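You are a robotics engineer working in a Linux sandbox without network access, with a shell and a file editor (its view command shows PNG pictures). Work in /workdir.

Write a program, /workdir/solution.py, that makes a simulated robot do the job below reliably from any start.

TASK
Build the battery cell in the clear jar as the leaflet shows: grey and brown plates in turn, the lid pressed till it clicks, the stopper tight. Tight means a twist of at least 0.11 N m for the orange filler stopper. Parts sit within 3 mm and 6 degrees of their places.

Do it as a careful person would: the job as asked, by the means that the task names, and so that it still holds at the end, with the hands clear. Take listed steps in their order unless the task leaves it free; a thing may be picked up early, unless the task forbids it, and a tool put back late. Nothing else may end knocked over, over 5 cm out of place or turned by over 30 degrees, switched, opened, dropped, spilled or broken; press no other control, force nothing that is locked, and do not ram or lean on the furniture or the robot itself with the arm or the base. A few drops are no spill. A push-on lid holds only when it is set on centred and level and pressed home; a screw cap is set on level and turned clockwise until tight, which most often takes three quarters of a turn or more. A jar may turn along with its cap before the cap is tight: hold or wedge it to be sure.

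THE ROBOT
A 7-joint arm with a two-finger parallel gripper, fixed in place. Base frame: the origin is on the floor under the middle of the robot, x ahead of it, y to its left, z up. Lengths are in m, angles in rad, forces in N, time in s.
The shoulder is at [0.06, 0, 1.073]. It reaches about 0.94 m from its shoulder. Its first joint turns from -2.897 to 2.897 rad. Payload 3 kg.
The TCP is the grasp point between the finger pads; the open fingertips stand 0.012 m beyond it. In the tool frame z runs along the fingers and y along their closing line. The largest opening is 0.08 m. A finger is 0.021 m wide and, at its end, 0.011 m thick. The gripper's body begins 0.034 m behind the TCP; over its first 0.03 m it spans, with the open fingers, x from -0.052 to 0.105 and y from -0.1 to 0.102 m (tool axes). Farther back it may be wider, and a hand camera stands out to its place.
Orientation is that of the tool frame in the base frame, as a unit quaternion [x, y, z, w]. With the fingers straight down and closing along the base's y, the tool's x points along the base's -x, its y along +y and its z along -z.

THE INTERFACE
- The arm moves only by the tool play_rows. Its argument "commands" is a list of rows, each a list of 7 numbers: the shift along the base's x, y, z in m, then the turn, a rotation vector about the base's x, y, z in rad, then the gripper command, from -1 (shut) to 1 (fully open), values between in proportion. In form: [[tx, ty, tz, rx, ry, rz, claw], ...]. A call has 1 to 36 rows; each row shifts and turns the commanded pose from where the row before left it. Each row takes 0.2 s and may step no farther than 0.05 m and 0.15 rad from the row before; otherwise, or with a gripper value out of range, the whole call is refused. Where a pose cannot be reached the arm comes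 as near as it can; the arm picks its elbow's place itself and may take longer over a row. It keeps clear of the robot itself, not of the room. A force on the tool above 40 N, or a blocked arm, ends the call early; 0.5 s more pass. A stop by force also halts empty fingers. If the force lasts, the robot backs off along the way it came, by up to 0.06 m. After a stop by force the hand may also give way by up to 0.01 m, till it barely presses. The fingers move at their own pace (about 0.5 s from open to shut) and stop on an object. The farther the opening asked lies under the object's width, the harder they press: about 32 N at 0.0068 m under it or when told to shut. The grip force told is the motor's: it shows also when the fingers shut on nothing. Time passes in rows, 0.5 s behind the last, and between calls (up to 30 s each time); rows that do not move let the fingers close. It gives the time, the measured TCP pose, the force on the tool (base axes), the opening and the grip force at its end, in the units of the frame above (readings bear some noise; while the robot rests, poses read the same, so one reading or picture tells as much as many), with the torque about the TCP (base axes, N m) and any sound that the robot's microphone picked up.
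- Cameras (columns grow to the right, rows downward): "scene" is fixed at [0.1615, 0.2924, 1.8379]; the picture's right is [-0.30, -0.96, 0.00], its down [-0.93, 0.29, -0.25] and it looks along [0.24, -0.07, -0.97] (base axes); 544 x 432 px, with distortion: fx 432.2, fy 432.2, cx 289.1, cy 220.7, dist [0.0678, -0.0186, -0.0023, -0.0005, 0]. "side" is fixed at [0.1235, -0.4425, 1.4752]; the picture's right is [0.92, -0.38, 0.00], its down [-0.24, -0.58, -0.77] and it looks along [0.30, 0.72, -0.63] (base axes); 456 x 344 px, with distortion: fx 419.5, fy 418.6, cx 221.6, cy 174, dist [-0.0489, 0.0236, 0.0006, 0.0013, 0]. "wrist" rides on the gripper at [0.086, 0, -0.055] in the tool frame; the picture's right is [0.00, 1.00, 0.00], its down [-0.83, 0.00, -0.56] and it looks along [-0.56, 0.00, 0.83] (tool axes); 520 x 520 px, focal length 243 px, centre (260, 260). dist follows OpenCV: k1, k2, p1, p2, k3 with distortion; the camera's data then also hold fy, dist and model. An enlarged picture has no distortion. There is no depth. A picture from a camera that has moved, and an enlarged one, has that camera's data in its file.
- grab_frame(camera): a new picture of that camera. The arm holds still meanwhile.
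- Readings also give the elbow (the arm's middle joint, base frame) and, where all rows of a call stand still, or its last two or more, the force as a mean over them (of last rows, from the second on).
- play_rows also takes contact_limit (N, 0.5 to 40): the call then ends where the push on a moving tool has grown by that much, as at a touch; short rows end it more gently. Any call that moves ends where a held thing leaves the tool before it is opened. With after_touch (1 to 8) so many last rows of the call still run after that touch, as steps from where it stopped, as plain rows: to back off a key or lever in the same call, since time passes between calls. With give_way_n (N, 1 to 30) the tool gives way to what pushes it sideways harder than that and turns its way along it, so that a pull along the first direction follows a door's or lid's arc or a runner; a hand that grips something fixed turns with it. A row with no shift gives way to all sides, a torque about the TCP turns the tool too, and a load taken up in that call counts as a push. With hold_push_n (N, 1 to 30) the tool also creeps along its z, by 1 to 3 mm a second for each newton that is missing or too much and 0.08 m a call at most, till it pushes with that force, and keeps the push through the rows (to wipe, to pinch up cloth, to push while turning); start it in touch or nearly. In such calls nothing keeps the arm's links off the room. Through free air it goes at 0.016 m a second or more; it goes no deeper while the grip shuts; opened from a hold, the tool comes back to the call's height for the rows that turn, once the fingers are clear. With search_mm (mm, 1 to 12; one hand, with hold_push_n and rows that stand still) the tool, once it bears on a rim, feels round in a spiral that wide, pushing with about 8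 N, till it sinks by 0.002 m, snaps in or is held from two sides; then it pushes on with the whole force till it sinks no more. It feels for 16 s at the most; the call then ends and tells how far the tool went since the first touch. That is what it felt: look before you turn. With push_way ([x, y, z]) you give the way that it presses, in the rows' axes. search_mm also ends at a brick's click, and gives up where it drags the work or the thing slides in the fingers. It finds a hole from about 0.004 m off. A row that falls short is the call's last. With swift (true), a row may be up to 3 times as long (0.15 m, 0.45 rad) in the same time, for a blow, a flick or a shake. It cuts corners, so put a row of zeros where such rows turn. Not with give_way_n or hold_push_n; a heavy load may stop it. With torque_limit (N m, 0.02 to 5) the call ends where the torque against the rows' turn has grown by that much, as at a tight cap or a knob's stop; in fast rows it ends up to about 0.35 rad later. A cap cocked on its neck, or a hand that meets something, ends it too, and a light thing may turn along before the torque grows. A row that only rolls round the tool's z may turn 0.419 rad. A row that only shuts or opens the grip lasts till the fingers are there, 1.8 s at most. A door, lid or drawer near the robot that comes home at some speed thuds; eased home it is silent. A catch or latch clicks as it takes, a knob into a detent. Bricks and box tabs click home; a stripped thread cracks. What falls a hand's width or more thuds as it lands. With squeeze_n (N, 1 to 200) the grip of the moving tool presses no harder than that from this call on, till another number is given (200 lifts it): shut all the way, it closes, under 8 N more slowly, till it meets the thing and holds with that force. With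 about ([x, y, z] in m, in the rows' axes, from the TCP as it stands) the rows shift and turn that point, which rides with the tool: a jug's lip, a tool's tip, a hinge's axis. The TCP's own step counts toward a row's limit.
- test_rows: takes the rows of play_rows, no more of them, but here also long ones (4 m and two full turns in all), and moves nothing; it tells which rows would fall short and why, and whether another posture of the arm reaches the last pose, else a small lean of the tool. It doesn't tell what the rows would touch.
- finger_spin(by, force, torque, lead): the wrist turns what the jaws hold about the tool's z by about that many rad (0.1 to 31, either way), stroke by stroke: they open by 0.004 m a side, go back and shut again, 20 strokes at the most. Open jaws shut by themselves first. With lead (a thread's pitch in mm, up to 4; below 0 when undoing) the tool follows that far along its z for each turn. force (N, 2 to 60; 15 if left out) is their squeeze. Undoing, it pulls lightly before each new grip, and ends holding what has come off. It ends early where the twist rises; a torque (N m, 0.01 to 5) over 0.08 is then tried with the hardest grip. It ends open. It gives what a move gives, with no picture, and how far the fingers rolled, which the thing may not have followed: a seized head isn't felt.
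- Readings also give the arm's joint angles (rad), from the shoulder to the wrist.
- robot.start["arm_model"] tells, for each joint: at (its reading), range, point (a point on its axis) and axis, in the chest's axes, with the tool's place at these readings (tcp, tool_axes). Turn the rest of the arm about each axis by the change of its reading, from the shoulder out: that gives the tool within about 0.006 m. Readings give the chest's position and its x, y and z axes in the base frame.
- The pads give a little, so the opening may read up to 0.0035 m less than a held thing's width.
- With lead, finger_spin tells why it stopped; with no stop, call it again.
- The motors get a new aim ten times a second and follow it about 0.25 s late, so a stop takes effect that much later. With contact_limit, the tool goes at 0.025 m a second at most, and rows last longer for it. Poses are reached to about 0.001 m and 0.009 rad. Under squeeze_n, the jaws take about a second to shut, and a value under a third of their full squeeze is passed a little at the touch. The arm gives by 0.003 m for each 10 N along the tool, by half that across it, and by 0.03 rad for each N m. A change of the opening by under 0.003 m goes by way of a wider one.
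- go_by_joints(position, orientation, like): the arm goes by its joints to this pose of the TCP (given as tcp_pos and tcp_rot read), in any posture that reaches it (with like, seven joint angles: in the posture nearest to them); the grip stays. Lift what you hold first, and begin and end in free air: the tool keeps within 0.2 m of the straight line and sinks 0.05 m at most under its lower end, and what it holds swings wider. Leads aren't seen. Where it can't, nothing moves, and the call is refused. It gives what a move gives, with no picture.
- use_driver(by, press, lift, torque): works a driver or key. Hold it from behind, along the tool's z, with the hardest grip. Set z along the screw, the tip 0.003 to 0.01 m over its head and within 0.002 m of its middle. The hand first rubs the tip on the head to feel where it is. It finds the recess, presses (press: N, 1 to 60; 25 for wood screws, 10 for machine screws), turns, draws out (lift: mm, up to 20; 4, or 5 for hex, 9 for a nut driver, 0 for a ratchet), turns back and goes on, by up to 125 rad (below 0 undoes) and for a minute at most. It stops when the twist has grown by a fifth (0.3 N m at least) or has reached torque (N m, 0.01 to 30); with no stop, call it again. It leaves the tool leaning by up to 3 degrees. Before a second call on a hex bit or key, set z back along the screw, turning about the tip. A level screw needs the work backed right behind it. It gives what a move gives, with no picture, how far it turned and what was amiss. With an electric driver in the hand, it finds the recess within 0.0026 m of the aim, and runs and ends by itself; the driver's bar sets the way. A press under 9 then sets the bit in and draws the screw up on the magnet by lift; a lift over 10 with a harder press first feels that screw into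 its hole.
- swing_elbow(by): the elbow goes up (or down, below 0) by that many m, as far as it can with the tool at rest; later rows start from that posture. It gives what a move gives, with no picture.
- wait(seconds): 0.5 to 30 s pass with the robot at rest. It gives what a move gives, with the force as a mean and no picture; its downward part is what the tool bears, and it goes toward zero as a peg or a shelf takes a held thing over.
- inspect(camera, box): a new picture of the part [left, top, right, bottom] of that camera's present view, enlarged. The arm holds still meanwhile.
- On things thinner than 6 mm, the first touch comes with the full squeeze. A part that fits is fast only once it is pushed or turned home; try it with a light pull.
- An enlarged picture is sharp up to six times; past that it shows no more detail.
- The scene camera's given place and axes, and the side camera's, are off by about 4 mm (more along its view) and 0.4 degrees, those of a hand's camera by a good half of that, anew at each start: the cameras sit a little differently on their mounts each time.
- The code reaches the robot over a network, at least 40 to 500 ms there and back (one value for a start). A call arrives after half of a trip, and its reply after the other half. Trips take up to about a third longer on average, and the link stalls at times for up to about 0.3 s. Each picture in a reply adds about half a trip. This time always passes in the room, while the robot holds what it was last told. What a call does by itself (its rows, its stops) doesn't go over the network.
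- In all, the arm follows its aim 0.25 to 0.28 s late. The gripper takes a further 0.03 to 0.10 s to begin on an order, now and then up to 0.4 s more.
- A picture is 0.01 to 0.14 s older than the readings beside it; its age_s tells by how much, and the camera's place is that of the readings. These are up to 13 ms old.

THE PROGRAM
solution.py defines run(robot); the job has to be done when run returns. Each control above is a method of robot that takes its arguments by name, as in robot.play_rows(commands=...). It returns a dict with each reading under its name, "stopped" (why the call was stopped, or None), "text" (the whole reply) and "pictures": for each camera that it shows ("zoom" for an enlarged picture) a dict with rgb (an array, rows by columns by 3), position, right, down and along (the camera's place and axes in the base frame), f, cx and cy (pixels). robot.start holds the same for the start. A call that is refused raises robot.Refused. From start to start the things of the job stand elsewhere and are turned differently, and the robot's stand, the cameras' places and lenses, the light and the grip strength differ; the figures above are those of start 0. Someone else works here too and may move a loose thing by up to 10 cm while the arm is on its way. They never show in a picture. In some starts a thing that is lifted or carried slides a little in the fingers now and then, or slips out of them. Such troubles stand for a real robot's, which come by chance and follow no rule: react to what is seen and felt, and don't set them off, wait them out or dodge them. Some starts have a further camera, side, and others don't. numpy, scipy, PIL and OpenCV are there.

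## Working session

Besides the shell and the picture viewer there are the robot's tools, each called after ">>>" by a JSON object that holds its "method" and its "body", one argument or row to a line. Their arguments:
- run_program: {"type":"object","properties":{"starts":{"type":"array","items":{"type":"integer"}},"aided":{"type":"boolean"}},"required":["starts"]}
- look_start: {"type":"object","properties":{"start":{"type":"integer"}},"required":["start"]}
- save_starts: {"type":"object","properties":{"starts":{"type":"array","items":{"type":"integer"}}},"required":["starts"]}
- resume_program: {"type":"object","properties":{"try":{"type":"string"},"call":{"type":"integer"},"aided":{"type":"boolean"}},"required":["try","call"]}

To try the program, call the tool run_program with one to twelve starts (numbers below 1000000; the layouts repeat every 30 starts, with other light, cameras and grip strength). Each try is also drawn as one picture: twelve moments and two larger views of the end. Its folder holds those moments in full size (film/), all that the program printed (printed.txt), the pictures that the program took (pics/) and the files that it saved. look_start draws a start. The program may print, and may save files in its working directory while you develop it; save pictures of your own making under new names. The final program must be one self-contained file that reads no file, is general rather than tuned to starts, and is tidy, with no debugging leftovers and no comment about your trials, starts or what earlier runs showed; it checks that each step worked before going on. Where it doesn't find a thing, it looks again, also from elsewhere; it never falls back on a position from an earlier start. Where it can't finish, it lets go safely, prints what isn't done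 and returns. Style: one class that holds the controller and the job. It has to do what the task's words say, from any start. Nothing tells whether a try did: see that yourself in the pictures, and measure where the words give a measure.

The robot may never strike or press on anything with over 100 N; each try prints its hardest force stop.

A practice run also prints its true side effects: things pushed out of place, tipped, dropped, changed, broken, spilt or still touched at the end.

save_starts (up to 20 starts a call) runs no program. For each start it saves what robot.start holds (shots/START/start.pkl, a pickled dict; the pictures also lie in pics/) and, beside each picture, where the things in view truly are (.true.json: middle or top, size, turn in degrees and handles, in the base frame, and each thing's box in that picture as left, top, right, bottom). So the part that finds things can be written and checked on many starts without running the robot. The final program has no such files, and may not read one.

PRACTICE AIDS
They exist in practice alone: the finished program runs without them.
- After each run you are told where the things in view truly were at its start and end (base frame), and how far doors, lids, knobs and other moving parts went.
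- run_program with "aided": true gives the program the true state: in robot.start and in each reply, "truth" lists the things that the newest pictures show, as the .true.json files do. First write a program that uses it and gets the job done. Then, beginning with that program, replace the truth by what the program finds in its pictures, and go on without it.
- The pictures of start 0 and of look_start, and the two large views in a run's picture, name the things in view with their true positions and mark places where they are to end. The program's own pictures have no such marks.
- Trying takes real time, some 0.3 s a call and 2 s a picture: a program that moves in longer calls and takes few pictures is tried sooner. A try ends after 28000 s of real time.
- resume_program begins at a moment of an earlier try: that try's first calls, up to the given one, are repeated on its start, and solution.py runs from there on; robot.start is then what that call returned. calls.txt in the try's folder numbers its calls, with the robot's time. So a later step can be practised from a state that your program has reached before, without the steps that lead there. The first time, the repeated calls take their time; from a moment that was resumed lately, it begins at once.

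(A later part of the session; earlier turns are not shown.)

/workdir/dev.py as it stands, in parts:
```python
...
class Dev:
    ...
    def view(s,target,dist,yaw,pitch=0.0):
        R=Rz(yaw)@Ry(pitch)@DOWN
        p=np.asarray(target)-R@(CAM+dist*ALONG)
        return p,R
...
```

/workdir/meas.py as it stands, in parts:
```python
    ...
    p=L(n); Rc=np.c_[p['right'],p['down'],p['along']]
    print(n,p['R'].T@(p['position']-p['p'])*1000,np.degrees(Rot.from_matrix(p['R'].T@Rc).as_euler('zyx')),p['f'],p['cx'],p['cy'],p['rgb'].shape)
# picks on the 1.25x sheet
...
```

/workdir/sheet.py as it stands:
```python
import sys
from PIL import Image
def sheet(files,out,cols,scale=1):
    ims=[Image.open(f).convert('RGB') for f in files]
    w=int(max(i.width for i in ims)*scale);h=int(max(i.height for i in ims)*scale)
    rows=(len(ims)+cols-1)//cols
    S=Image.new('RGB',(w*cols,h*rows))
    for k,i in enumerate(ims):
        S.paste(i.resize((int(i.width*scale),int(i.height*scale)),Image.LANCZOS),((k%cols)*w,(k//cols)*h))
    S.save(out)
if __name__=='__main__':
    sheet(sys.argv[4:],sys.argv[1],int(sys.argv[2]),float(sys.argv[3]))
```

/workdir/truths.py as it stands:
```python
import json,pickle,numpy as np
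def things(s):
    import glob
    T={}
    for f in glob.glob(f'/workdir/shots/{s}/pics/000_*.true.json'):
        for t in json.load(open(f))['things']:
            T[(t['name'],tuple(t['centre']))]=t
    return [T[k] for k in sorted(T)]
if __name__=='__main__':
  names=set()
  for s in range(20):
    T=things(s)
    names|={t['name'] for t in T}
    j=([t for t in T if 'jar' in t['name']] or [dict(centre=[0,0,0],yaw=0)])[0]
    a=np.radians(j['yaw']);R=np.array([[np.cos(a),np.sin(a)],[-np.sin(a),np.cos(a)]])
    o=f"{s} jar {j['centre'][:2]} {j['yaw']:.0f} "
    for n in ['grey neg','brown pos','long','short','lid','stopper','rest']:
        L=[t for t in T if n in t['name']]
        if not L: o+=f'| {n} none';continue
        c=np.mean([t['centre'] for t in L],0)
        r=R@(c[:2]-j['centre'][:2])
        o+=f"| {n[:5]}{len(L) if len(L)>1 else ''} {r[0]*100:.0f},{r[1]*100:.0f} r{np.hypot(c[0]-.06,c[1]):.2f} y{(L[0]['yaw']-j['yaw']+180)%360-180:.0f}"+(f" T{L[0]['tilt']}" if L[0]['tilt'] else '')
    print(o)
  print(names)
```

```bash
cd /workdir; for d in runs/010_start*; do echo "== $d"; grep -E "SLID|LOST|BLOCK|ODD|MOVED|SKIP|NOGR|SET|SPIN" $d/log.txt | cut -c1-330 ; done; tail -14 runs/010_start4/log.txt | cut -c1-200;  tail -12 runs/010_start5/log.txt | cut -c1-100; tail -12 runs/010_start6/log.txt | cut -c1-100
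```

```text
== runs/010_start1
SLID 7 [0.5 4.  0.2] 1
SETlong t=264.7 p=[0.2721, 0.5205, 0.8638]  F=[-1.0, -0.1, -1.9] T=[0.01, 0.0, 0.02] w=0.0228 ff=38.1 stop=stopped in row 21: the force on the tool changed by as much as was asked; the commanded pose now lies on the row's line, as far along as the tool got {"joints allow a turn about the tool's z of": [2.269, -4.712], 'stopped i
SETshort t=288.9 p=[0.3091, 0.4865, 0.8648]  F=[0.3, -0.7, 0.8] T=[-0.04, 0.01, 0.03] w=0.0229 ff=38.2 stop=stopped in row 22: the force on the tool changed by as much as was asked; the commanded pose now lies on the row's line, as far along as the tool got {"joints allow a turn about the tool's z of": [1.745, -4.712], 'stopped 
LOST 11 grip [0.3884, 0.6594, 0.7942] None 300.7
ODD [('black cell lid', [0.444, 0.671, 0.767], 155.0, 0, [0.74, 0.795]), ('black cell lid', [0.444, 0.671, 0.767], 155.0, 0, [0.74, 0.795])]
NOGRASP stopper
== runs/010_start11
SLID 0 [-0.4 -0.5 -5.2] 1
LOST 2 lift2 [0.4807, -0.5268, 0.9625] None 73.1
ODD [('grey negative plate', [0.483, -0.473, 0.768], -174.0, 90, [0.766, 0.77]), ('grey negative plate', [0.483, -0.473, 0.768], -174.0, 90, [0.766, 0.77])]
SLID 7 [-0.1 -0.2 -6.8] 0
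SLID 8 [ 0.2 -0.2 -4.6] 0
NOGRASP long
SLID 10 [-0.5 -0.7 -3.6] 0
SETshort t=278.8 p=[0.1759, -0.4612, 0.8669]  F=[-0.9, -0.1, 0.1] T=[0.09, -0.01, 0.05] w=0.0229 ff=28.3 stop=stopped in row 20: the force on the tool changed by as much as was asked; the commanded pose now lies on the row's line, as far along as the tool got {"joints allow a turn about the tool's z of": [1.92, -4.014], 'stops s
SETcell lid t=307.1 p=[0.1987, -0.4599, 0.8802]  F=[-1.7, 2.7, 0.0] T=[-0.11, -0.18, 0.0] w=0.0227 ff=28.0 stop=stopped in row 21: the force on the tool changed by as much as was asked; the commanded pose now lies on the row's line, as far along as the tool got {"joints allow a turn about the tool's z of": [0.175, -5.585], 'hear
NOGRASP stopper
== runs/010_start2
SLID 1 [-0.3  0.2 -5.6] 0
SLID 4 [-0.2 -0.  -4.2] 0
BLOCKED
== runs/010_start3
SLID 8 [ 0.1  0.4 -3.6] 1
SKIP long
SLID 10 [-0.   1.7 -3.6] 1
SETshort t=259.8 p=[0.3065, 0.4825, 0.8689]  F=[0.0, 0.6, -1.5] T=[-0.02, 0.03, -0.02] w=0.0223 ff=43.0 stop=stopped in row 20: the force on the tool changed by as much as was asked; the commanded pose now lies on the row's line, as far along as the tool got {"joints allow a turn about the tool's z of": [1.745, -4.538], 'stopped
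SKIP cell lid
NOGRASP stopper
== runs/010_start32
SLID 3 [ 0.1  3.3 -0.2] 1
SLID 6 [ 0.5 -2.5 -5.2] 0
LOST 9 lift [0.3218, 0.3032, 0.947] None 245.5
ODD [('long post strap', [0.322, 0.301, 0.758], 85.0, 0, [0.74, 0.776]), ('long post strap', [0.322, 0.301, 0.758], 85.0, 0, [0.74, 0.776])]
SLID 10 [ 0.1  0.5 -7.7] 1
SETshort t=275.4 p=[0.4592, 0.1249, 0.87]  F=[0.0, 0.2, -0.5] T=[-0.02, -0.06, -0.03] w=0.0222 ff=43.6 stop=stopped in row 20: the force on the tool changed by as much as was asked; the commanded pose now lies on the row's line, as far along as the tool got {"joints allow a turn about the tool's z of": [1.745, -3.84], 'stopped i
LOST 11 lift [0.6065, 0.2203, 0.9505] None 289.0
ODD [('black cell lid', [0.643, 0.221, 0.767], 53.0, 0, [0.74, 0.795]), ('black cell lid', [0.643, 0.221, 0.767], 53.0, 0, [0.74, 0.795])]
SETstopper t=314.6 p=[0.4595, 0.1504, 0.8966]  F=[0.4, 0.7, 1.4] T=[-0.02, -0.02, 0.02] w=0.0277 ff=43.2 stop=stopped in row 17: the force on the tool changed by as much as was asked; the commanded pose now lies on the row's line, as far along as the tool got {"joints allow a turn about the tool's z of": [1.92, -3.665], 'stopped
SPIN time: 343.6 | tcp_pos: [0.459, 0.1501, 0.8961] | tcp_rot: [0.822, -0.57, 0.004, 0.001] | force: [0.1, 0.9, 0.6] | mean force: [0.12, 0.06, 0.01] | wrist_torque: [-0.01, 0.01, 0.0] | width: 0.0002 | finger_force: 33.2 | joint angles: [0.412, -0.035, -0.051, 2.644, -0.023, 0.531, -1.55] | elbow: [0.127, 0.0261, 1.3922] | ches
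SPIN time: 345.8 | tcp_pos: [0.459, 0.1501, 0.8961] | tcp_rot: [0.822, -0.57, 0.004, 0.001] | force: [0.8, -0.5, 0.2] | mean force: [-0.13, 0.1, 0.08] | wrist_torque: [0.02, 0.01, -0.02] | width: 0.0002 | finger_force: 33.0 | joint angles: [0.412, -0.035, -0.051, 2.644, -0.023, 0.531, -1.55] | elbow: [0.127, 0.0261, 1.3922] | ch
== runs/010_start4
BLOCKED
== runs/010_start5
BLOCKED
== runs/010_start6
BLOCKED
HELD 0 [ 0.5 -0.9  0.6] 0.0 1 0.0135 28.8
 down 0 0.8539 [-0.6 -1.   1.4] stopped in row 25: the force on the tool changed by as much as was asked; the commanded pose now lies on the row's line, as far al
 down 0 0.8538 [ 1.1 -0.   0.6] stopped in row 3: the force on the tool changed by as much as was asked; the commanded pose now lies on the row's line, as far alo
 down 0 0.8537 [-0.3  0.8  0.8] stopped in row 3: the force on the tool changed by as much as was asked; the commanded pose now lies on the row's line, as far alo
 down 0 0.8537 [ 0.1 -0.6  1. ] stopped in row 3: the force on the tool changed by as much as was asked; the commanded pose now lies on the row's line, as far alo
 down 0 0.8537 [0.  0.  1.8] stopped in row 5: the force on the tool changed by as much as was asked; the commanded pose now lies on the row's line, as far alo
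 down 0 0.8537 [-0.8  0.6  1.8] stopped in row 3: the force on the tool changed by as much as was asked; the commanded pose now lies on the row's line, as far alo
 down 0 0.8537 [-0.5 -1.   1.9] stopped in row 3: the force on the tool changed by as much as was asked; the commanded pose now lies on the row's line, as far alo
 down 0 0.8538 [ 0.3 -0.7  1.3] stopped in row 3: the force on the tool changed by as much as was asked; the commanded pose now lies on the row's line, as far alo
 down 0 0.8536 [ 0.6 -0.   2.8] stopped in row 5: the force on the tool changed by as much as was asked; the commanded pose now lies on the row's line, as far alo
 down 0 0.8536 [-0.5  0.9  1.1] stopped in row 3: the force on the tool changed by as much as was asked; the commanded pose now lies on the row's line, as far alo
 down 0 0.8536 [0.7 0.2 1.4] stopped in row 3: the force on the tool changed by as much as was asked; the commanded pose now lies on the row's line, as far alo
 down 0 0.8535 [ 0.8 -0.3  1.4] stopped in row 3: the force on the tool changed by as much as was asked; the commanded pose now lies on the row's line, as far alo
BLOCKED
 down 2 0.854 [0.2 0.1 0.9] 
 down 2 0.854 [ 0.8 -0.   1.6] 
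 down 2 0.854 [-0.1  0.   2.2] 
 down 2 0.8541 [ 0.2 -0.8  1.4] 
 down 2 0.854 [ 0.9 -1.6  1.7] 
 down 2 0.8539 [ 0.4 -1.8  1.7] 
 down 2 0.8539 [ 1.3 -2.8  2.3] 
 down 2 0.8538 [ 0.1 -0.6  0.6] 
 down 2 0.8538 [ 0.7 -0.2  1. ] 
 down 2 0.8538 [ 0.9 -1.1  1.3] 
 down 2 0.8538 [ 1.7 -0.7  2.1] 
BLOCKED
 down 3 0.8547 [-0.7 -1.1  1.4] 
 down 3 0.8547 [-0.8  0.4  1.5] 
 down 3 0.8547 [0.6 0.7 2.1] 
 down 3 0.8548 [-0.4 -4.1  0.7] 
 down 3 0.8551 [ 0.8 -1.3  1.6] 
 down 3 0.8549 [-0.1 -1.   0.6] 
 down 3 0.8549 [-0.1 -1.7  1.7] 
 down 3 0.8549 [0.6 0.2 0.6] 
 down 3 0.8548 [-0.4 -0.9  1.6] 
 down 3 0.8548 [ 0.2 -0.8  1. ] 
 down 3 0.8548 [1.4 0.6 1.8] 
BLOCKED
```

```bash
cd /workdir; python3 sheet.py /tmp/a.png 3 0.9 runs/010_start11/{lost2_w,sv0,sv1,sv2}.png runs/010_start1/{sv0,sv1}.png; cat runs/010_start1/calls.txt | tail -22 | tr '\n' ';'
```

```text
165 290.0 s play_rows;166 291.6 s play_rows;167 294.5 s play_rows;168 294.7 s grab_frame;169 294.9 s grab_frame;170 295.2 s inspect;171 297.1 s play_rows;172 299.6 s play_rows;173 300.7 s play_rows;174 303.3 s wait;175 305.6 s play_rows;176 305.8 s grab_frame;177 306.1 s grab_frame;178 306.5 s grab_frame;179 306.8 s grab_frame;180 310.0 s play_rows;181 310.2 s grab_frame;182 310.5 s grab_frame;183 310.8 s inspect;184 312.5 s play_rows;185 313.8 s play_rows;186 315.3 s play_rows;
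```

View /tmp/a.png

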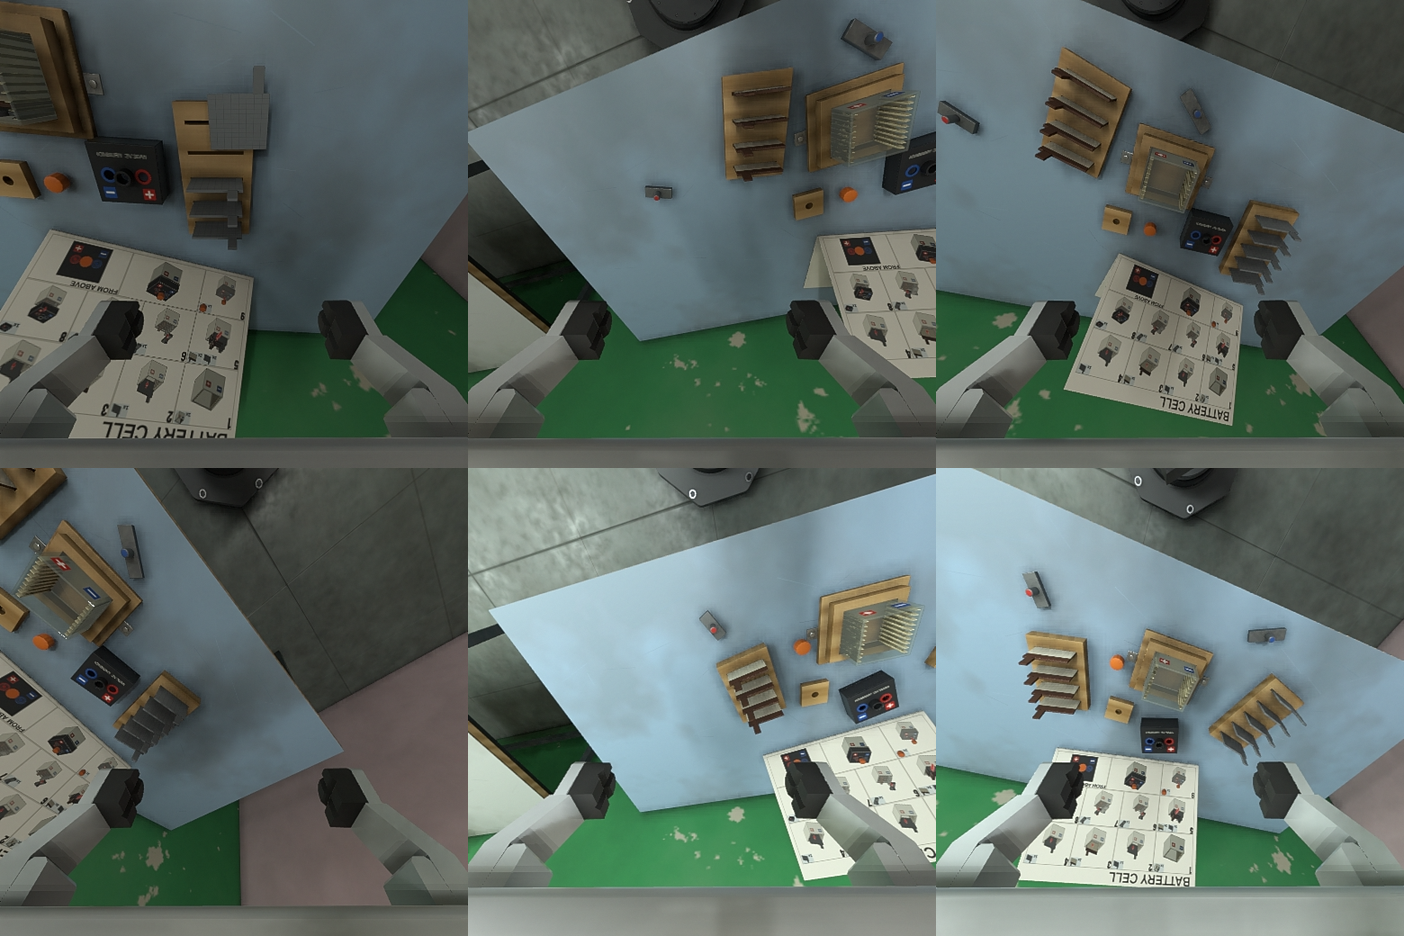

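```bash
cd /workdir
python3 -c "
import cv2,numpy as np
a=cv2.imread('runs/003_start0/jar2.png');b=cv2.imread('runs/003_start0/jar1.png');c=cv2.imread('runs/003_start0/jar0.png')
r=lambda x:cv2.resize(x,(640,480),interpolation=cv2.INTER_CUBIC)
cv2.imwrite('/tmp/a.png',np.vstack([np.hstack([r(a[340:460,90:250]),r(a[120:240,60:220])]),np.hstack([r(b[70:220,30:230]),r(c[130:280,40:240])])]))"
```

```text
(no output)
```

View /tmp/a.png

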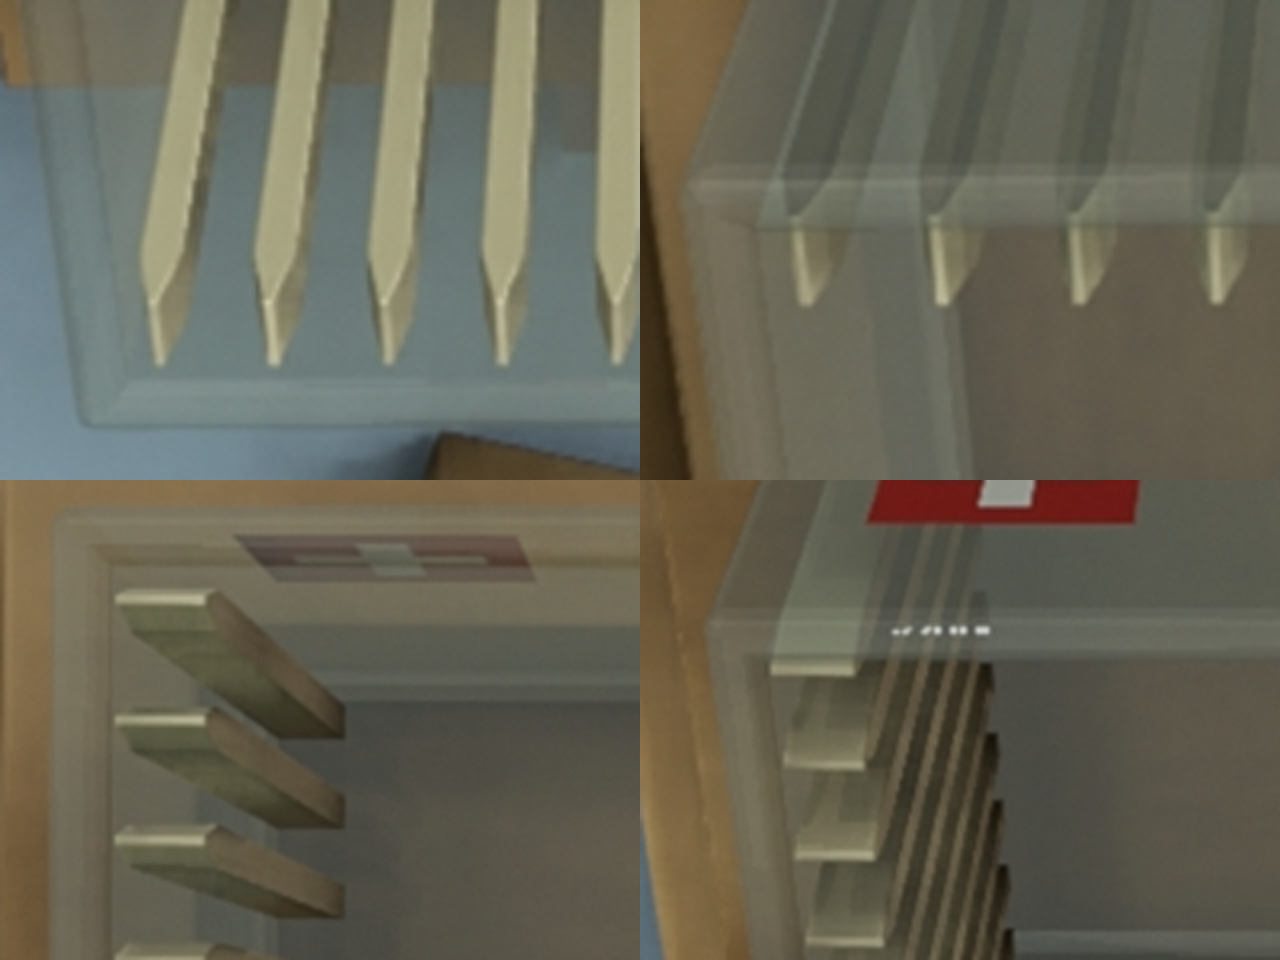

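```bash
cd /workdir; mkdir -p src; cat > src/a_geo.py <<'EOF'
"""Builds the battery cell: nine plates in turn, two straps, the lid and the filler stopper.

Every thing on the table has a model made of convex pieces. The models are searched for by
colour, fitted to the edges in the wrist camera's pictures, and used to plan grasps and paths
that keep clear of everything else. Poses are 4 x 4 matrices in the base frame, in metres;
the models are written in millimetres, with the origin in the middle of the underside.
"""
from itertools import product
from types import SimpleNamespace

import cv2
import numpy as np
from scipy.spatial import ConvexHull
from scipy.spatial.transform import Rotation

MM = 0.001
DEG = np.pi / 180
X, Y, Z = np.eye(3)
DOWN = np.diag([-1.0, 1.0, -1.0, 1.0])

TABLE, WOOD, LEAD, BLACK, BROWN, CREAM, RED, BLUE, ORANGE, ANY, GLASS = range(11)


def pose(at=(0, 0, 0), turn=(0, 0, 0)):
    matrix = np.eye(4)
    matrix[:3, :3] = Rotation.from_rotvec(turn).as_matrix()
    matrix[:3, 3] = at
    return matrix


def shifted(matrix, by):
    return pose(by) @ matrix


def place(matrix, points):
    return points @ np.swapaxes(matrix[..., :3, :3], -1, -2) + matrix[..., None, :3, 3]


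def difference(start, end):
    """The shift and the turn, in base axes, that lead from one pose to another."""
    turn = end[..., :3, :3] @ np.swapaxes(start[..., :3, :3], -1, -2)
    return np.concatenate([end[..., :3, 3] - start[..., :3, 3], Rotation.from_matrix(turn).as_rotvec()], -1)


def nudged(matrix, step, pivot=(0, 0, 0)):
    """The pose after a step (shift, turn) in base axes; it turns about its own point `pivot`."""
    moved = np.broadcast_to(matrix, step.shape[:-1] + (4, 4)).copy()
    moved[..., :3, :3] = Rotation.from_rotvec(step[..., 3:]).as_matrix() @ matrix[..., :3, :3]
    moved[..., :3, 3] += step[..., :3] + (matrix[..., :3, :3] - moved[..., :3, :3]) @ np.asarray(pivot, float)
    return moved


def unit(vectors):
    return vectors / np.maximum(np.linalg.norm(vectors, axis=-1, keepdims=True), 1e-12)


def block(xs, ys, zs):
    return np.array(list(product(xs, ys, zs)), float)


def drum(radius, zs, x=0.0):
    angles = np.arange(0, 360, 15) * DEG
    return np.array([(x + r * np.cos(a), r * np.sin(a), z)
                     for r, z in zip(np.broadcast_to(radius, len(zs)), zs) for a in angles])


def cast(shape, eye, rays, through_glass=False):
    """For rays from one point, in the shape's frame: 1 / depth (0 for a miss) and the face hit."""
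    gap = shape.planes[:, 3] - shape.planes[:, :3] @ eye
    gap[np.abs(gap) < 1e-9] = 1e-9
    nearness = (shape.planes[:, :3] / gap[:, None]).astype(np.float32) @ rays.T.astype(np.float32)
    best, face = np.zeros(len(rays), np.float32), np.zeros(len(rays), int)
    for faces in shape.pieces:
        front, back = faces[gap[faces] < 0], faces[gap[faces] > 0]
        if len(front) == 0 or (through_glass and shape.colours[faces[0]] == GLASS):
            continue
        entry = nearness[front].min(0)
        hit = np.flatnonzero(entry > np.maximum(nearness[back].max(0), best))
        best[hit] = entry[hit]
        face[hit] = front[nearness[front][:, hit].argmin(0)]
    return best, face


def make_shape(*solids):
    """A model from convex solids, each given as (colour, corner points in mm)."""
    planes, colours, pieces, edges, triangles, boxes = [], [], [], [], [], []
    for colour, corners in solids:
        corners = np.asarray(corners, float) * MM
        hull = ConvexHull(corners)
        faces, face_of = np.unique(np.round(hull.equations, 6) + 0.0, axis=0, return_inverse=True)
        pieces.append(len(planes) + np.arange(len(faces)))
        planes.extend(faces * [1, 1, 1, -1])
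        colours.extend([colour] * len(faces))
        low, high = corners.min(0), corners.max(0)
        if min(high - low) > 0.5 * MM:
            boxes.append([(low + high) / 2, (high - low) / 2])
        if colour == GLASS:
            continue
        for i, simplex in enumerate(hull.simplices):
            triangles.append((corners[simplex], hull.equations[i, :3], colour))
            for k, j in enumerate(hull.neighbors[i]):
                a, b = corners[np.delete(simplex, k)]
                if j > i and face_of[i] != face_of[j] and np.linalg.norm(b - a) > 0.9 * MM:
                    edges.append((a, b, hull.equations[i, :3], hull.equations[j, :3]))
    corners = np.vstack([points for _, points in solids]) * MM
    middle = (corners.min(0) + corners.max(0)) / 2
    shape = SimpleNamespace(planes=np.array(planes), colours=np.array(colours), pieces=pieces, solids=solids,
                            boxes=np.array(boxes), corners=corners[ConvexHull(corners).vertices], middle=middle,
                            radius=np.linalg.norm(corners - middle, axis=1).max())
    shape.edges = np.array([(a + t * (b - a), unit(b - a), left, right) for a, b, left, right in edges
                            for n in [int(np.linalg.norm(b - a) / min(shape.radius / 16, 5 * MM)) + 1]
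                            for t in (np.arange(n) + 0.5) / n]).reshape(-1, 4, 3)
    shape.triangles = triangles
    return shape
EOF
cat > src/b_models.py <<'EOF'


def plate_shape(colour):
    solids = [(colour, block((-40, 40), (-2, 2), (0, 68))), (colour, block((18, 32), (-2, 2), (68, 96)))]
    if colour == BROWN:
        solids += [(CREAM, block((-40, 40), (side * 2, side * 2.1), (0, 52))) for side in (-1, 1)]
    return make_shape(*solids)


def rack_shape(slots):
    return make_shape((WOOD, block((-55, 55), (-20 * slots - 5, 20 * slots + 5), (0, 26))))


def strap_shape(length, colour):
    return make_shape((LEAD, block((-11.5, 11.5), (-length / 2, length / 2), (0, 12))),
                      (LEAD, drum(6, (12, 36))), (colour, drum(4.7, (36, 36.1))))


def jar_shape():
    ribs = [(ANY, np.vstack([block(xs, (y - 1.4, y + 1.4), (8, 70)), block(xs, (y - 0.35, y + 0.35), [76])]))
            for xs in ((-41, -35), (35, 41)) for y in range(-36, 37, 8)]
    labels = [(colour, block(xs, (-42.2, -42.1), (46, 66))) for colour, xs in ((BLUE, (-35, -15)), (RED, (15, 35)))]
    return make_shape((GLASS, block((-45, 45), (-42, 42), (0, 80))), *ribs, *labels)


def lid_shape():
    prints = [solid for colour, side in ((BLUE, -1), (RED, 1)) for solid in (
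        (colour, drum(11.3, (41, 41.1), 25 * side)), (ANY, drum(7.6, (41.1, 41.2), 25 * side)),
        (colour, block((21 * side, 39 * side), (-36, -18), (41, 41.1))))]
    return make_shape((BLACK, block((-48, 48), (-45, 45), (0, 41))), (BLACK, drum(11.5, (41, 55))), *prints)


SHAPES = {
    "base": make_shape((WOOD, block((-75, 75), (-72, 72), (0, 12))), (WOOD, block((-62, 62), (-59, 59), (12, 33))),
                       (GLASS, block((-46, 46), (-43, 43), (12, 92)))),
    "jar": jar_shape(),
    "grey rack": rack_shape(5),
    "brown rack": rack_shape(4),
    "grey plate": plate_shape(LEAD),
    "brown plate": plate_shape(BROWN),
    "long strap": strap_shape(73, BLUE),
    "short strap": strap_shape(57, RED),
    "lid": lid_shape(),
    "stopper": make_shape((ORANGE, drum(7, (0, 10))), (ORANGE, drum((14.3, 14.3, 11), (10, 27, 29)))),
    "rest": make_shape((WOOD, block((-30, 30), (-30, 30), (0, 16))), (ANY, drum(8, (16, 16.1)))),
}
EOF
cat > /tmp/t.py <<'EOF'
import pickle,glob,numpy as np
for s in (11,1,3):
  for f in sorted(glob.glob(f'/workdir/runs/010_start{s}/*.pkl')):
    if f.endswith('T.pkl') or not('_w' in f or 'sv' in f): continue
    d=pickle.load(open(f,'rb')); im=d['rgb'].astype(float)
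    m=(im[...,2]>im[...,0]*1.2)&(im[...,2]>im[...,1]*1.05)
    print(s,f.split('/')[-1],im[495:515,200:320].mean((0,1)).round(),np.median(im[m],0),im.mean().round(),end=' | ')
  print()
import json
for f in glob.glob('/workdir/shots/0/pics/000_scene.true.json'):
    print([t for t in json.load(open(f))['things'] if 'leaf' in t['name'] or 'stopper' in t['name']])
EOF
python3 /tmp/t.py; python3 - <<'EOF'
import sys; sys.path.insert(0,'/workdir')
from truths import things
for s in range(20):
    for t in things(s):
        if 'leaf' in t['name']: print(s,t)
EOF
```

```text
11 held0_w.pkl [86. 87. 82.] [ 98. 116. 123.] 80.0 | 11 held10_w.pkl [84. 85. 80.] [ 97. 116. 123.] 83.0 | 11 held11_w.pkl [86. 85. 81.] [100. 120. 127.] 70.0 | 11 held1_w.pkl [93. 95. 89.] [107. 128. 136.] 89.0 | 11 held7_w.pkl [83. 85. 79.] [ 96. 114. 121.] 87.0 | 11 held8_w.pkl [86. 89. 84.] [102. 119. 126.] 92.0 | 11 lost2_w.pkl [81. 82. 78.] [79. 93. 99.] 76.0 | 11 pre10_w.pkl [114. 121. 115.] [ 96. 115. 122.] 102.0 | 11 pre11_w.pkl [124. 130. 123.] [ 90. 105. 111.] 83.0 | 11 pre12_w.pkl [100. 102.  97.] [ 94. 114. 120.] 85.0 | 11 pre9_w.pkl [118. 122. 114.] [ 94. 110. 116.] 88.0 | 11 sv0.pkl [89. 90. 84.] [ 95. 113. 121.] 87.0 | 11 sv1.pkl [101. 104.  97.] [ 97. 115. 122.] 90.0 | 11 sv2.pkl [115. 117. 109.] [ 90. 105. 112.] 79.0 | 
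1 held0_w.pkl [142. 149. 144.] [128. 152. 163.] 125.0 | 1 held10_w.pkl [123. 130. 126.] [118. 139. 150.] 117.0 | 1 held1_w.pkl [143. 151. 146.] [133. 158. 169.] 133.0 | 1 held7_w.pkl [144. 152. 146.] [138. 164. 176.] 140.0 | 1 held8_w.pkl [142. 149. 144.] [135. 161. 173.] 136.0 | 1 held9_w.pkl [144. 151. 146.] [137. 162. 174.] 136.0 | 1 lost11_w.pkl [126. 128. 123.] [141. 167. 179.] 142.0 | 1 pre10_w.pkl [180. 193. 185.] [150. 180. 193.] 147.0 | 1 pre11_w.pkl [118. 121. 118.] [125. 149. 160.] 127.0 | 1 pre12_w.pkl [145. 155. 151.] [127. 150. 161.] 129.0 | 1 pre9_w.pkl [180. 191. 181.] [123. 148. 158.] 119.0 | 1 sv0.pkl [132. 135. 127.] [147. 177. 191.] 140.0 | 1 sv1.pkl [163. 173. 166.] [140. 167. 181.] 137.0 | 1 sv2.pkl [186. 197. 187.] [141. 169. 183.] 127.0 | 
3 held0_w.pkl [120. 121. 116.] [112. 132. 142.] 105.0 | 3 held10_w.pkl [106. 106. 102.] [104. 122. 132.] 98.0 | 3 held1_w.pkl [109. 109. 104.] [105. 123. 133.] 96.0 | 3 held7_w.pkl [113. 113. 107.] [112. 132. 143.] 107.0 | 3 held8_w.pkl [110. 110. 105.] [109. 128. 138.] 105.0 | 3 pre10_w.pkl [142. 147. 141.] [101. 118. 127.] 105.0 | 3 pre12_w.pkl [130. 132. 126.] [106. 122. 132.] 102.0 | 3 sv0.pkl [112. 110. 103.] [128. 150. 161.] 116.0 | 3 sv1.pkl [131. 133. 126.] [116. 136. 147.] 108.0 | 3 sv2.pkl [141. 143. 135.] [109. 126. 136.] 94.0 | 
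[{'name': 'orange filler stopper', 'centre': [0.611, 0.173, 0.754], 'size': [0.029, 0.029, 0.029], 'yaw': 15.0, 'tilt': 90, 'foot_top_z': [0.736, 0.772], 'box': [275, 146, 287, 159]}]
```

```bash
cd /workdir; cat > src/d_see.py <<'EOF'

    # ------------------------------------------------------------------ seeing

    def view_of(self, picture):
        given = np.eye(4)
        given[:3] = np.column_stack([picture[key] for key in ("right", "down", "along", "position")])
        return SimpleNamespace(given=given, f=picture["f"], centre=np.array([picture["cx"], picture["cy"]]),
                               rgb=cv2.GaussianBlur(picture["rgb"].astype(np.float32), (0, 0), 0.7),
                               hand=self.hand_things(self.tool, self.width))

    def project(self, view, points):
        """Pixels and depths of points."""
        local = place(np.linalg.inv(view.given @ self.mount_error).astype(points.dtype), points)
        depth = np.maximum(local[..., 2], 1e-3)
        return local[..., :2] * (view.f / depth[..., None]) + view.centre.astype(points.dtype), depth

    def rays(self, view, pixels):
        """The camera's place, and the rays through pixels, each of depth 1."""
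        camera = view.given @ self.mount_error
        return camera[:3, 3], np.column_stack([(pixels - view.centre) / view.f, np.ones(len(pixels))]) @ camera[:3, :3].T

    def trace(self, view, pixels, things, through_glass=False):
        """What the models put at these pixels: depth, colour, normal and the number of the thing."""
        eye, rays = self.rays(view, pixels)
        nearness = np.maximum(rays[:, 2] / (self.table - 2 * MM - eye[2]), 1e-3)
        colour, normal, owner = np.full(len(rays), TABLE), np.tile(Z, (len(rays), 1)), np.full(len(rays), -1)
        ways = unit(rays)
        for number, thing in enumerate(things + view.hand):
            turn, shape = thing.pose[:3, :3], thing.shape
            towards = turn @ shape.middle + thing.pose[:3, 3] - eye
            near = np.flatnonzero(towards @ towards - (ways @ towards) ** 2 < shape.radius ** 2)
            if len(near):
                found, face = cast(shape, (eye - thing.pose[:3, 3]) @ turn, rays[near] @ turn, through_glass)
                wins = found > nearness[near]
                near, face = near[wins], face[wins]
                nearness[near], colour[near], owner[near] = found[wins], shape.colours[face], number
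                normal[near] = shape.planes[face, :3] @ turn.T
        return 1 / nearness, colour, normal, owner

    def chances(self, rgb):
        """For each pixel and colour of the palette, how well they agree, from 0 to 1."""
        logs = np.log(rgb + 4) - self.table_shade
        tint = np.stack([logs[..., 0] - logs[..., 1], logs[..., 2] - logs[..., 1], logs.mean(-1)], -1)
        misfit = np.stack([(((tint - mean) @ scale) ** 2).sum(-1) for mean, scale in PALETTE], -1)
        agreement = (1 + misfit / 6) ** -4
        return (agreement / np.maximum(agreement.max(-1, keepdims=True), 0.003)).astype(np.float32)

    def edge_clues(self, thing, view, reach):
        """The thing's visible edge points, each with the picture's best edges within `reach` of it."""
        things = [thing] + [other for other in self.placed() if other is not thing]
        camera = view.given @ self.mount_error
        points = place(thing.pose, thing.shape.edges[:, 0])
        along, left, right = np.moveaxis(thing.shape.edges[:, 1:] @ thing.pose[:3, :3].T, 1, 0)
        sight = unit(points - camera[:3, 3])
        faces_left, faces_right = (left * sight).sum(1) < 0, (right * sight).sum(1) < 0
        sheet = np.cross(sight, along)
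        pixels, depth = self.project(view, points)
        keep = (faces_left != faces_right) | (faces_left & ((left * right).sum(1) < 0.8))
        keep &= (np.linalg.norm(sheet, axis=1) > 0.25) & (depth > 0.03)
        keep &= np.all((pixels > 5) & (pixels < np.array(view.rgb.shape[1::-1]) - 6), axis=1)
        points, pixels, depth, sheet = points[keep], pixels[keep], depth[keep], sheet[keep]
        across = unit(sheet @ camera[:3, :2])
        traced = self.trace(view, np.vstack([pixels, pixels - 2.5 * across, pixels + 2.5 * across]), things, True)
        far, colour, normal, owner = (np.stack(np.split(values, 3)) for values in traced)
        keep = (far[0] > depth - 1.2 * MM) & np.any(owner[1:] == 0, axis=0) & np.all(owner < len(things), axis=0)
        keep &= (colour[1] != colour[2]) | ((normal[1] * normal[2]).sum(1) < 0.8)
        if keep.sum() < 6:
            return None
        points, pixels, across, colour, owner = points[keep], pixels[keep], across[keep], colour[1:, keep], owner[1:, keep]
        size = depth[keep] / view.f
        steps = np.arange(-int(reach / size.min()) - 6, int(reach / size.min()) + 7)
        line = pixels[:, None] + steps[:, None] * across[:, None]
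        sideways = across[:, None, ::-1] * [1, -1]
        profile = np.mean([cv2.remap(view.rgb, (line + k * sideways).astype(np.float32), None, cv2.INTER_LINEAR,
                                     borderMode=cv2.BORDER_REPLICATE) for k in (-1.5, 0, 1.5)], axis=0)
        slope = np.linalg.norm(profile[:, 4:-2] - profile[:, 2:-4], axis=-1)
        contrast = (slope / (0.05 * profile[:, 3:-3].mean(-1) + 2.5)) ** 2
        strength = contrast / (contrast + 1)
        chance = np.pad(self.chances(profile), ((0, 0), (0, 0), (0, 1)))
        rows = np.arange(len(points))
        for side, beside in enumerate((chance[:, :-6], chance[:, 6:])):
            mine, other = beside[rows, :, colour[side]], beside[rows, :, colour[1 - side]]
            mine[colour[side] == ANY] = 1
            expected = (owner[side] == 0) | (colour[0] == colour[1])
            strength *= 0.2 + 0.8 * np.where(expected[:, None], mine, 1 - other * (1 - mine))
        before, peak, after = slope[:, :-2], slope[:, 1:-1], slope[:, 2:]
        strength = strength[:, 1:-1] * ((peak > before) & (peak >= after))
        offset = steps[4:-4] + 0.5 * (after - before) / np.maximum(2 * peak - before - after, 1e-6)
        best = np.argsort(-strength, axis=1)[:, :4]
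        way = np.column_stack([across, -((pixels - view.centre) * across).sum(1) / view.f]) @ camera[:3, :3].T
        return SimpleNamespace(points=points, way=way, offsets=offset[rows[:, None], best] * size[:, None],
                               strengths=strength[rows[:, None], best], blur=np.maximum(0.8 * size, 0.25 * MM),
                               weight=np.full(len(points), min(1.0, 60 / len(points))), camera=camera)

    def fit(self, thing, views, spread, reach, axes=np.eye(3), calibrate=False):
        """Moves a thing's pose onto the edges in the views. `spread` tells how far off it may be
        (shift and turn, along `axes`). With `calibrate` the camera's mount is fitted as well.
        Returns the share of its visible edges that the pictures bear out."""
        basis = np.kron(np.eye(2), axes) * spread
        known = np.zeros(12 if calibrate else 6)
        reaches = [max(reach / 2.2 ** k, 1.2 * MM) for k in range(int(np.log(max(reach / MM, 1)) / 0.79) + 2)]
        for reach in reaches:
            clues = [clue for clue in (self.edge_clues(thing, view, reach) for view in views) if clue]
            if not clues:
                return 0.0
            middle = place(thing.pose, thing.shape.middle[None])
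            slopes = []
            for clue in clues:
                slope = [np.hstack([clue.way, np.cross(clue.points - middle, clue.way)]) @ basis]
                if calibrate:
                    lever = np.cross(clue.points - clue.camera[:3, 3], clue.way)
                    slope.append(-np.hstack([clue.way @ clue.camera[:3, :3], lever @ clue.camera[:3, :3]]) * MOUNT_SPREAD)
                slopes.append(np.hstack(slope))
            offsets, strengths, blur, weight = (np.concatenate([getattr(clue, key) for clue in clues])
                                                for key in ("offsets", "strengths", "blur", "weight"))
            step, support = self.best_step(np.vstack(slopes), offsets, strengths, blur, weight, known, reach)
            known += step
            thing.pose = nudged(thing.pose, basis @ step[:6], thing.shape.middle)
            if calibrate:
                self.mount_error = self.mount_error @ pose(*np.split(step[6:] * MOUNT_SPREAD, 2))
        return support

    def best_step(self, slopes, offsets, strengths, blur, weight, known, reach):
        """The step, in units of its spread, that brings most edge points onto edges of the picture."""
        def agreement(steps, tolerance):
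            miss = (offsets - (steps @ slopes.T)[..., None]) / np.maximum(blur, tolerance)[:, None]
            return strengths * np.exp(-0.5 * np.minimum(miss ** 2, 40))

        step = np.zeros(len(known))
        stiffness = slopes.T @ (slopes * weight[:, None])
        scatter = np.linalg.cholesky(np.linalg.inv(stiffness / weight.sum() * len(step) / reach ** 2 * 3 + np.eye(len(step))))
        for scale in (1, 0.5, 0.25) if reach > 1.5 * MM else ():
            tries = step + np.vstack([0 * step, self.random.normal(size=(250, len(step))) @ scatter.T * scale])
            merit = agreement(tries, reach * scale / 4).max(-1) @ weight - 0.25 * ((known + tries) ** 2).sum(1)
            step = tries[merit.argmax()]
        for tolerance in np.geomspace(reach / 5, reach / 10, 6):
            share = agreement(step, 1.5 * np.maximum(blur, tolerance))
            share *= (weight / np.maximum(blur, tolerance) ** 2 / (share.sum(1) + 0.15))[:, None]
            step = np.linalg.solve(slopes.T @ (slopes * share.sum(1)[:, None]) + np.eye(len(step)),
                                   slopes.T @ (share * offsets).sum(1) - known)
        return step, agreement(step, 2 * blur).max(1) @ weight / weight.sum()
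EOF
cat > off.py <<'EOF'
"""offline helpers"""
import sys,pickle,glob,os,re
sys.path.insert(0,'/workdir')
import numpy as np, cv2
os.system('cd /workdir; cat src/[a-z]_*.py > cell.py')
from cell import *
np.set_printoptions(precision=2,suppress=True,linewidth=170)
def blank(start=0):
    class R: pass
    r=R(); r.start=pickle.load(open(f'/workdir/shots/{start%30 if start%30<20 else 0}/start.pkl','rb'))
    return CellBuilder(r)
def load(c,f):
    d=pickle.load(open(f,'rb'))
    if 'tool' in d: c.tool=d['tool']
    else: c.tool=np.eye(4); c.tool[:3,:3]=d['R']; c.tool[:3,3]=d['p']
    c.width=d['width']; v=c.view_of(d); v.raw=d; return v
def add(c,name,kind,T):
    t=SimpleNamespace(name=name,kind=kind,shape=SHAPES[kind],pose=T); c.things[name]=t; return t
KIND={'grey negative plate':'grey plate','brown positive plate':'brown plate','long post strap':'long strap','short post strap':'short strap','black cell lid':'lid','orange filler stopper':'stopper','grey plate board':'grey rack','brown plate board':'brown rack','vent rest':'rest','clear cell jar':'jar','leaflet':'leaflet'}
def truth_pose(t):
    k=KIND[t['name']]; R=pose(turn=Z*t['yaw']*DEG+(Z*np.pi if k=='grey plate' else 0))
    if t.get('tilt',0)>80 and k=='stopper': R=R@pose(turn=Y*np.pi/2)
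    if k=='leaflet': return shifted(R,[*t['centre'][:2],.74])
    return shifted(R@pose(-SHAPES[k].middle),t['centre'])
def from_truth(c,T):
    c.things={}
    for i,t in enumerate(T):
        k=KIND[t['name']]
        if k not in SHAPES: continue
        th=add(c,k+(str(i) if 'plate' in k else ''),k,truth_pose(t))
        if k=='jar': add(c,'base','base',shifted(th.pose,-12*MM*Z))
def draw(c,v,things,scale=1):
    im=cv2.resize(np.clip(v.rgb,0,255).astype(np.uint8)[...,::-1].copy(),None,fx=scale,fy=scale,interpolation=cv2.INTER_CUBIC)
    for t in things:
        cl=c.edge_clues(t,v,1.2*MM)
        if not cl: continue
        uv,_=c.project(v,cl.points); ok=(cl.strengths*np.exp(-.5*(cl.offsets/2/cl.blur[:,None])**2)).max(1)
        for p,o in zip(uv,ok): cv2.circle(im,tuple(np.round(((p+.5)*scale-.5)*16).astype(int)),18,(0,255,0) if o>.4 else (255,0,255),-1,cv2.LINE_AA,4)
    return im
def grid(ims,cols,out='/tmp/a.png',size=None):
    if size: ims=[cv2.resize(i,(size,size*i.shape[0]//i.shape[1]),interpolation=cv2.INTER_AREA) for i in ims]
    h=max(i.shape[0] for i in ims);w=max(i.shape[1] for i in ims); S=np.zeros((h*((len(ims)+cols-1)//cols),w*cols,3),np.uint8)
    for k,i in enumerate(ims): S[k//cols*h:k//cols*h+i.shape[0],k%cols*w:k%cols*w+i.shape[1]]=i
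    cv2.imwrite(out,S)
def err(T,U,mid=np.zeros(3)):
    d=difference(T@pose(mid),U@pose(mid)); return np.r_[d[:3]/MM,d[3:]/DEG]
EOF
cat >> src/b_models.py <<'EOF'
FINGER = make_shape((ANY, block((-10, 10), (0, 12), (-6, 12))), (ANY, block((-10.5, 10.5), (0, 19), (-20, -6))),
                    (ANY, block((-11, 11), (0, 27), (-34, -20))))
HAND = make_shape((ANY, block((-22, 22), (-102, 102), (-55, -34))), (ANY, block((-33, 33), (-104, 104), (-105, -55))),
                  (ANY, block((-54, -22), (-20, 20), (-92, -49))), (ANY, block((22, 112), (-18, 18), (-100, -56))),
                  (ANY, block((-46, 46), (-46, 46), (-170, -105))))

# Tint (red over green, blue over green, brightness; as logarithms, against the table's) of each colour.
PALETTE = [(np.float32(mean), np.diag(1 / np.float32(spread))) for mean, spread in (
    ((0, 0, -0.1), (0.05, 0.04, 0.4)),
    ((0.5, -0.6, -0.3), (0.08, 0.15, 0.4)),
    ((0.15, -0.07, -0.55), (0.04, 0.04, 0.35)),
    ((0.13, -0.07, -1.2), (0.06, 0.06, 0.3)),
    ((0.65, -0.3, -1.0), (0.15, 0.1, 0.35)),
    ((0.17, -0.2, 0.25), (0.04, 0.05, 0.35)),
    ((1.6, -0.15, -0.8), (0.3, 0.1, 0.4)),
    ((-0.5, 0.5, -0.6), (0.2, 0.15, 0.4)),
    ((0.95, -1.0, -0.4), (0.15, 0.25, 0.4)))]
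MOUNT_SPREAD = np.array([2.5 * MM, 2.5 * MM, 3.5 * MM, 0.3 * DEG, 0.3 * DEG, 0.3 * DEG])
EOF
cat > src/c_init.py <<'EOF'


class CellBuilder:
    def __init__(self, robot):
        self.robot = robot
        self.random = np.random.default_rng(0)
        self.things = {}
        self.table = 0.74
        self.table_shade = np.log(np.float32([110, 130, 140]))
        self.mount_error = np.eye(4)

    def placed(self):
        return [thing for thing in self.things.values() if thing.pose is not None]

    def hand_things(self, tool, width):
        fingers = [tool @ pose(turn=Z * turn) @ pose(Y * width / 2) for turn in (0, np.pi)]
        return [SimpleNamespace(shape=FINGER, pose=finger) for finger in fingers] + [SimpleNamespace(shape=HAND, pose=tool)]
EOF
cat > /tmp/t.py <<'EOF'
from off import *
from truths import things
import time
c=blank(); from_truth(c,things(0)); D='runs/003_start0/'
w=load(c,D+'jar0_w.pkl'); im=w.rgb; m=(im[...,2]>im[...,0]*1.15)&(im[...,2]>im[...,1]*1.03); c.table_shade=np.log(np.median(im[m],0)+4); print(np.exp(c.table_shade))
V=[load(c,D+f'jar{i}.pkl') for i in range(5)]
j=c.things['jar']; T0=j.pose.copy(); t=time.time()
print(c.fit(j,V,np.array([2,2,3,.1,.1,1])*[MM,MM,MM,DEG,DEG,DEG],5*MM,calibrate=True),time.time()-t)
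print(err(T0,j.pose),err(np.eye(4),c.mount_error))
print(c.fit(j,V,np.array([2,2,3,.1,.1,1])*[MM,MM,MM,DEG,DEG,DEG],2*MM,calibrate=True),time.time()-t)
print(err(T0,j.pose),err(np.eye(4),c.mount_error))
grid([draw(c,v,[j,c.things['base']]) for v in V],3)
for s in (1,2,3,4,5,6,11):
    print([t for t in pickle.load(open(f'runs/010_start{s}/T.pkl','rb')) if 'leaf' in t['name']])
EOF
PYTHONPATH=. python3 /tmp/t.py
```

```text
Traceback (most recent call last):
  File "/tmp/t.py", line 1, in <module>
    from off import *
  File "/workdir/off.py", line 4, in <module>
    import numpy as np, cv2
ModuleNotFoundError: No module named 'cv2'
```

View /tmp/a.png

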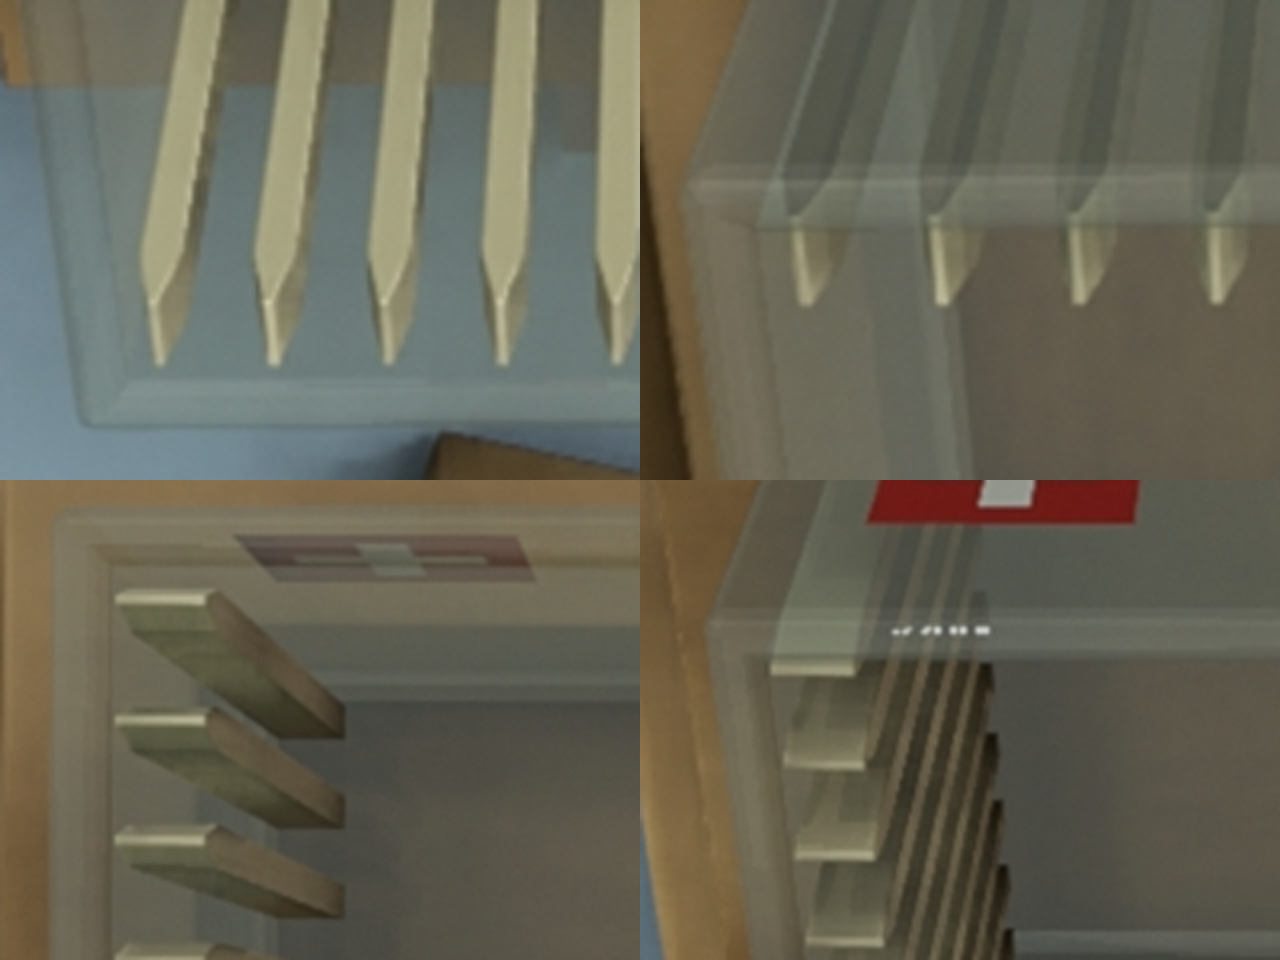

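```bash
cd /workdir; python3 - < /tmp/t.py
```

```text
[116.59 135.83 144.5 ]
0.7730161280421579 2.024548053741455
[-0.27  0.23 -0.54  0.01 -0.06 -0.2 ] [ 2.31 -1.9  -0.43  0.32 -0.25  0.13]
0.7713038945177261 3.044997453689575
[-0.25  0.27 -0.58  0.03 -0.09 -0.22] [ 2.43 -1.79 -0.32  0.35 -0.27  0.14]
[]
[]
[]
[]
[]
[]
[]
```

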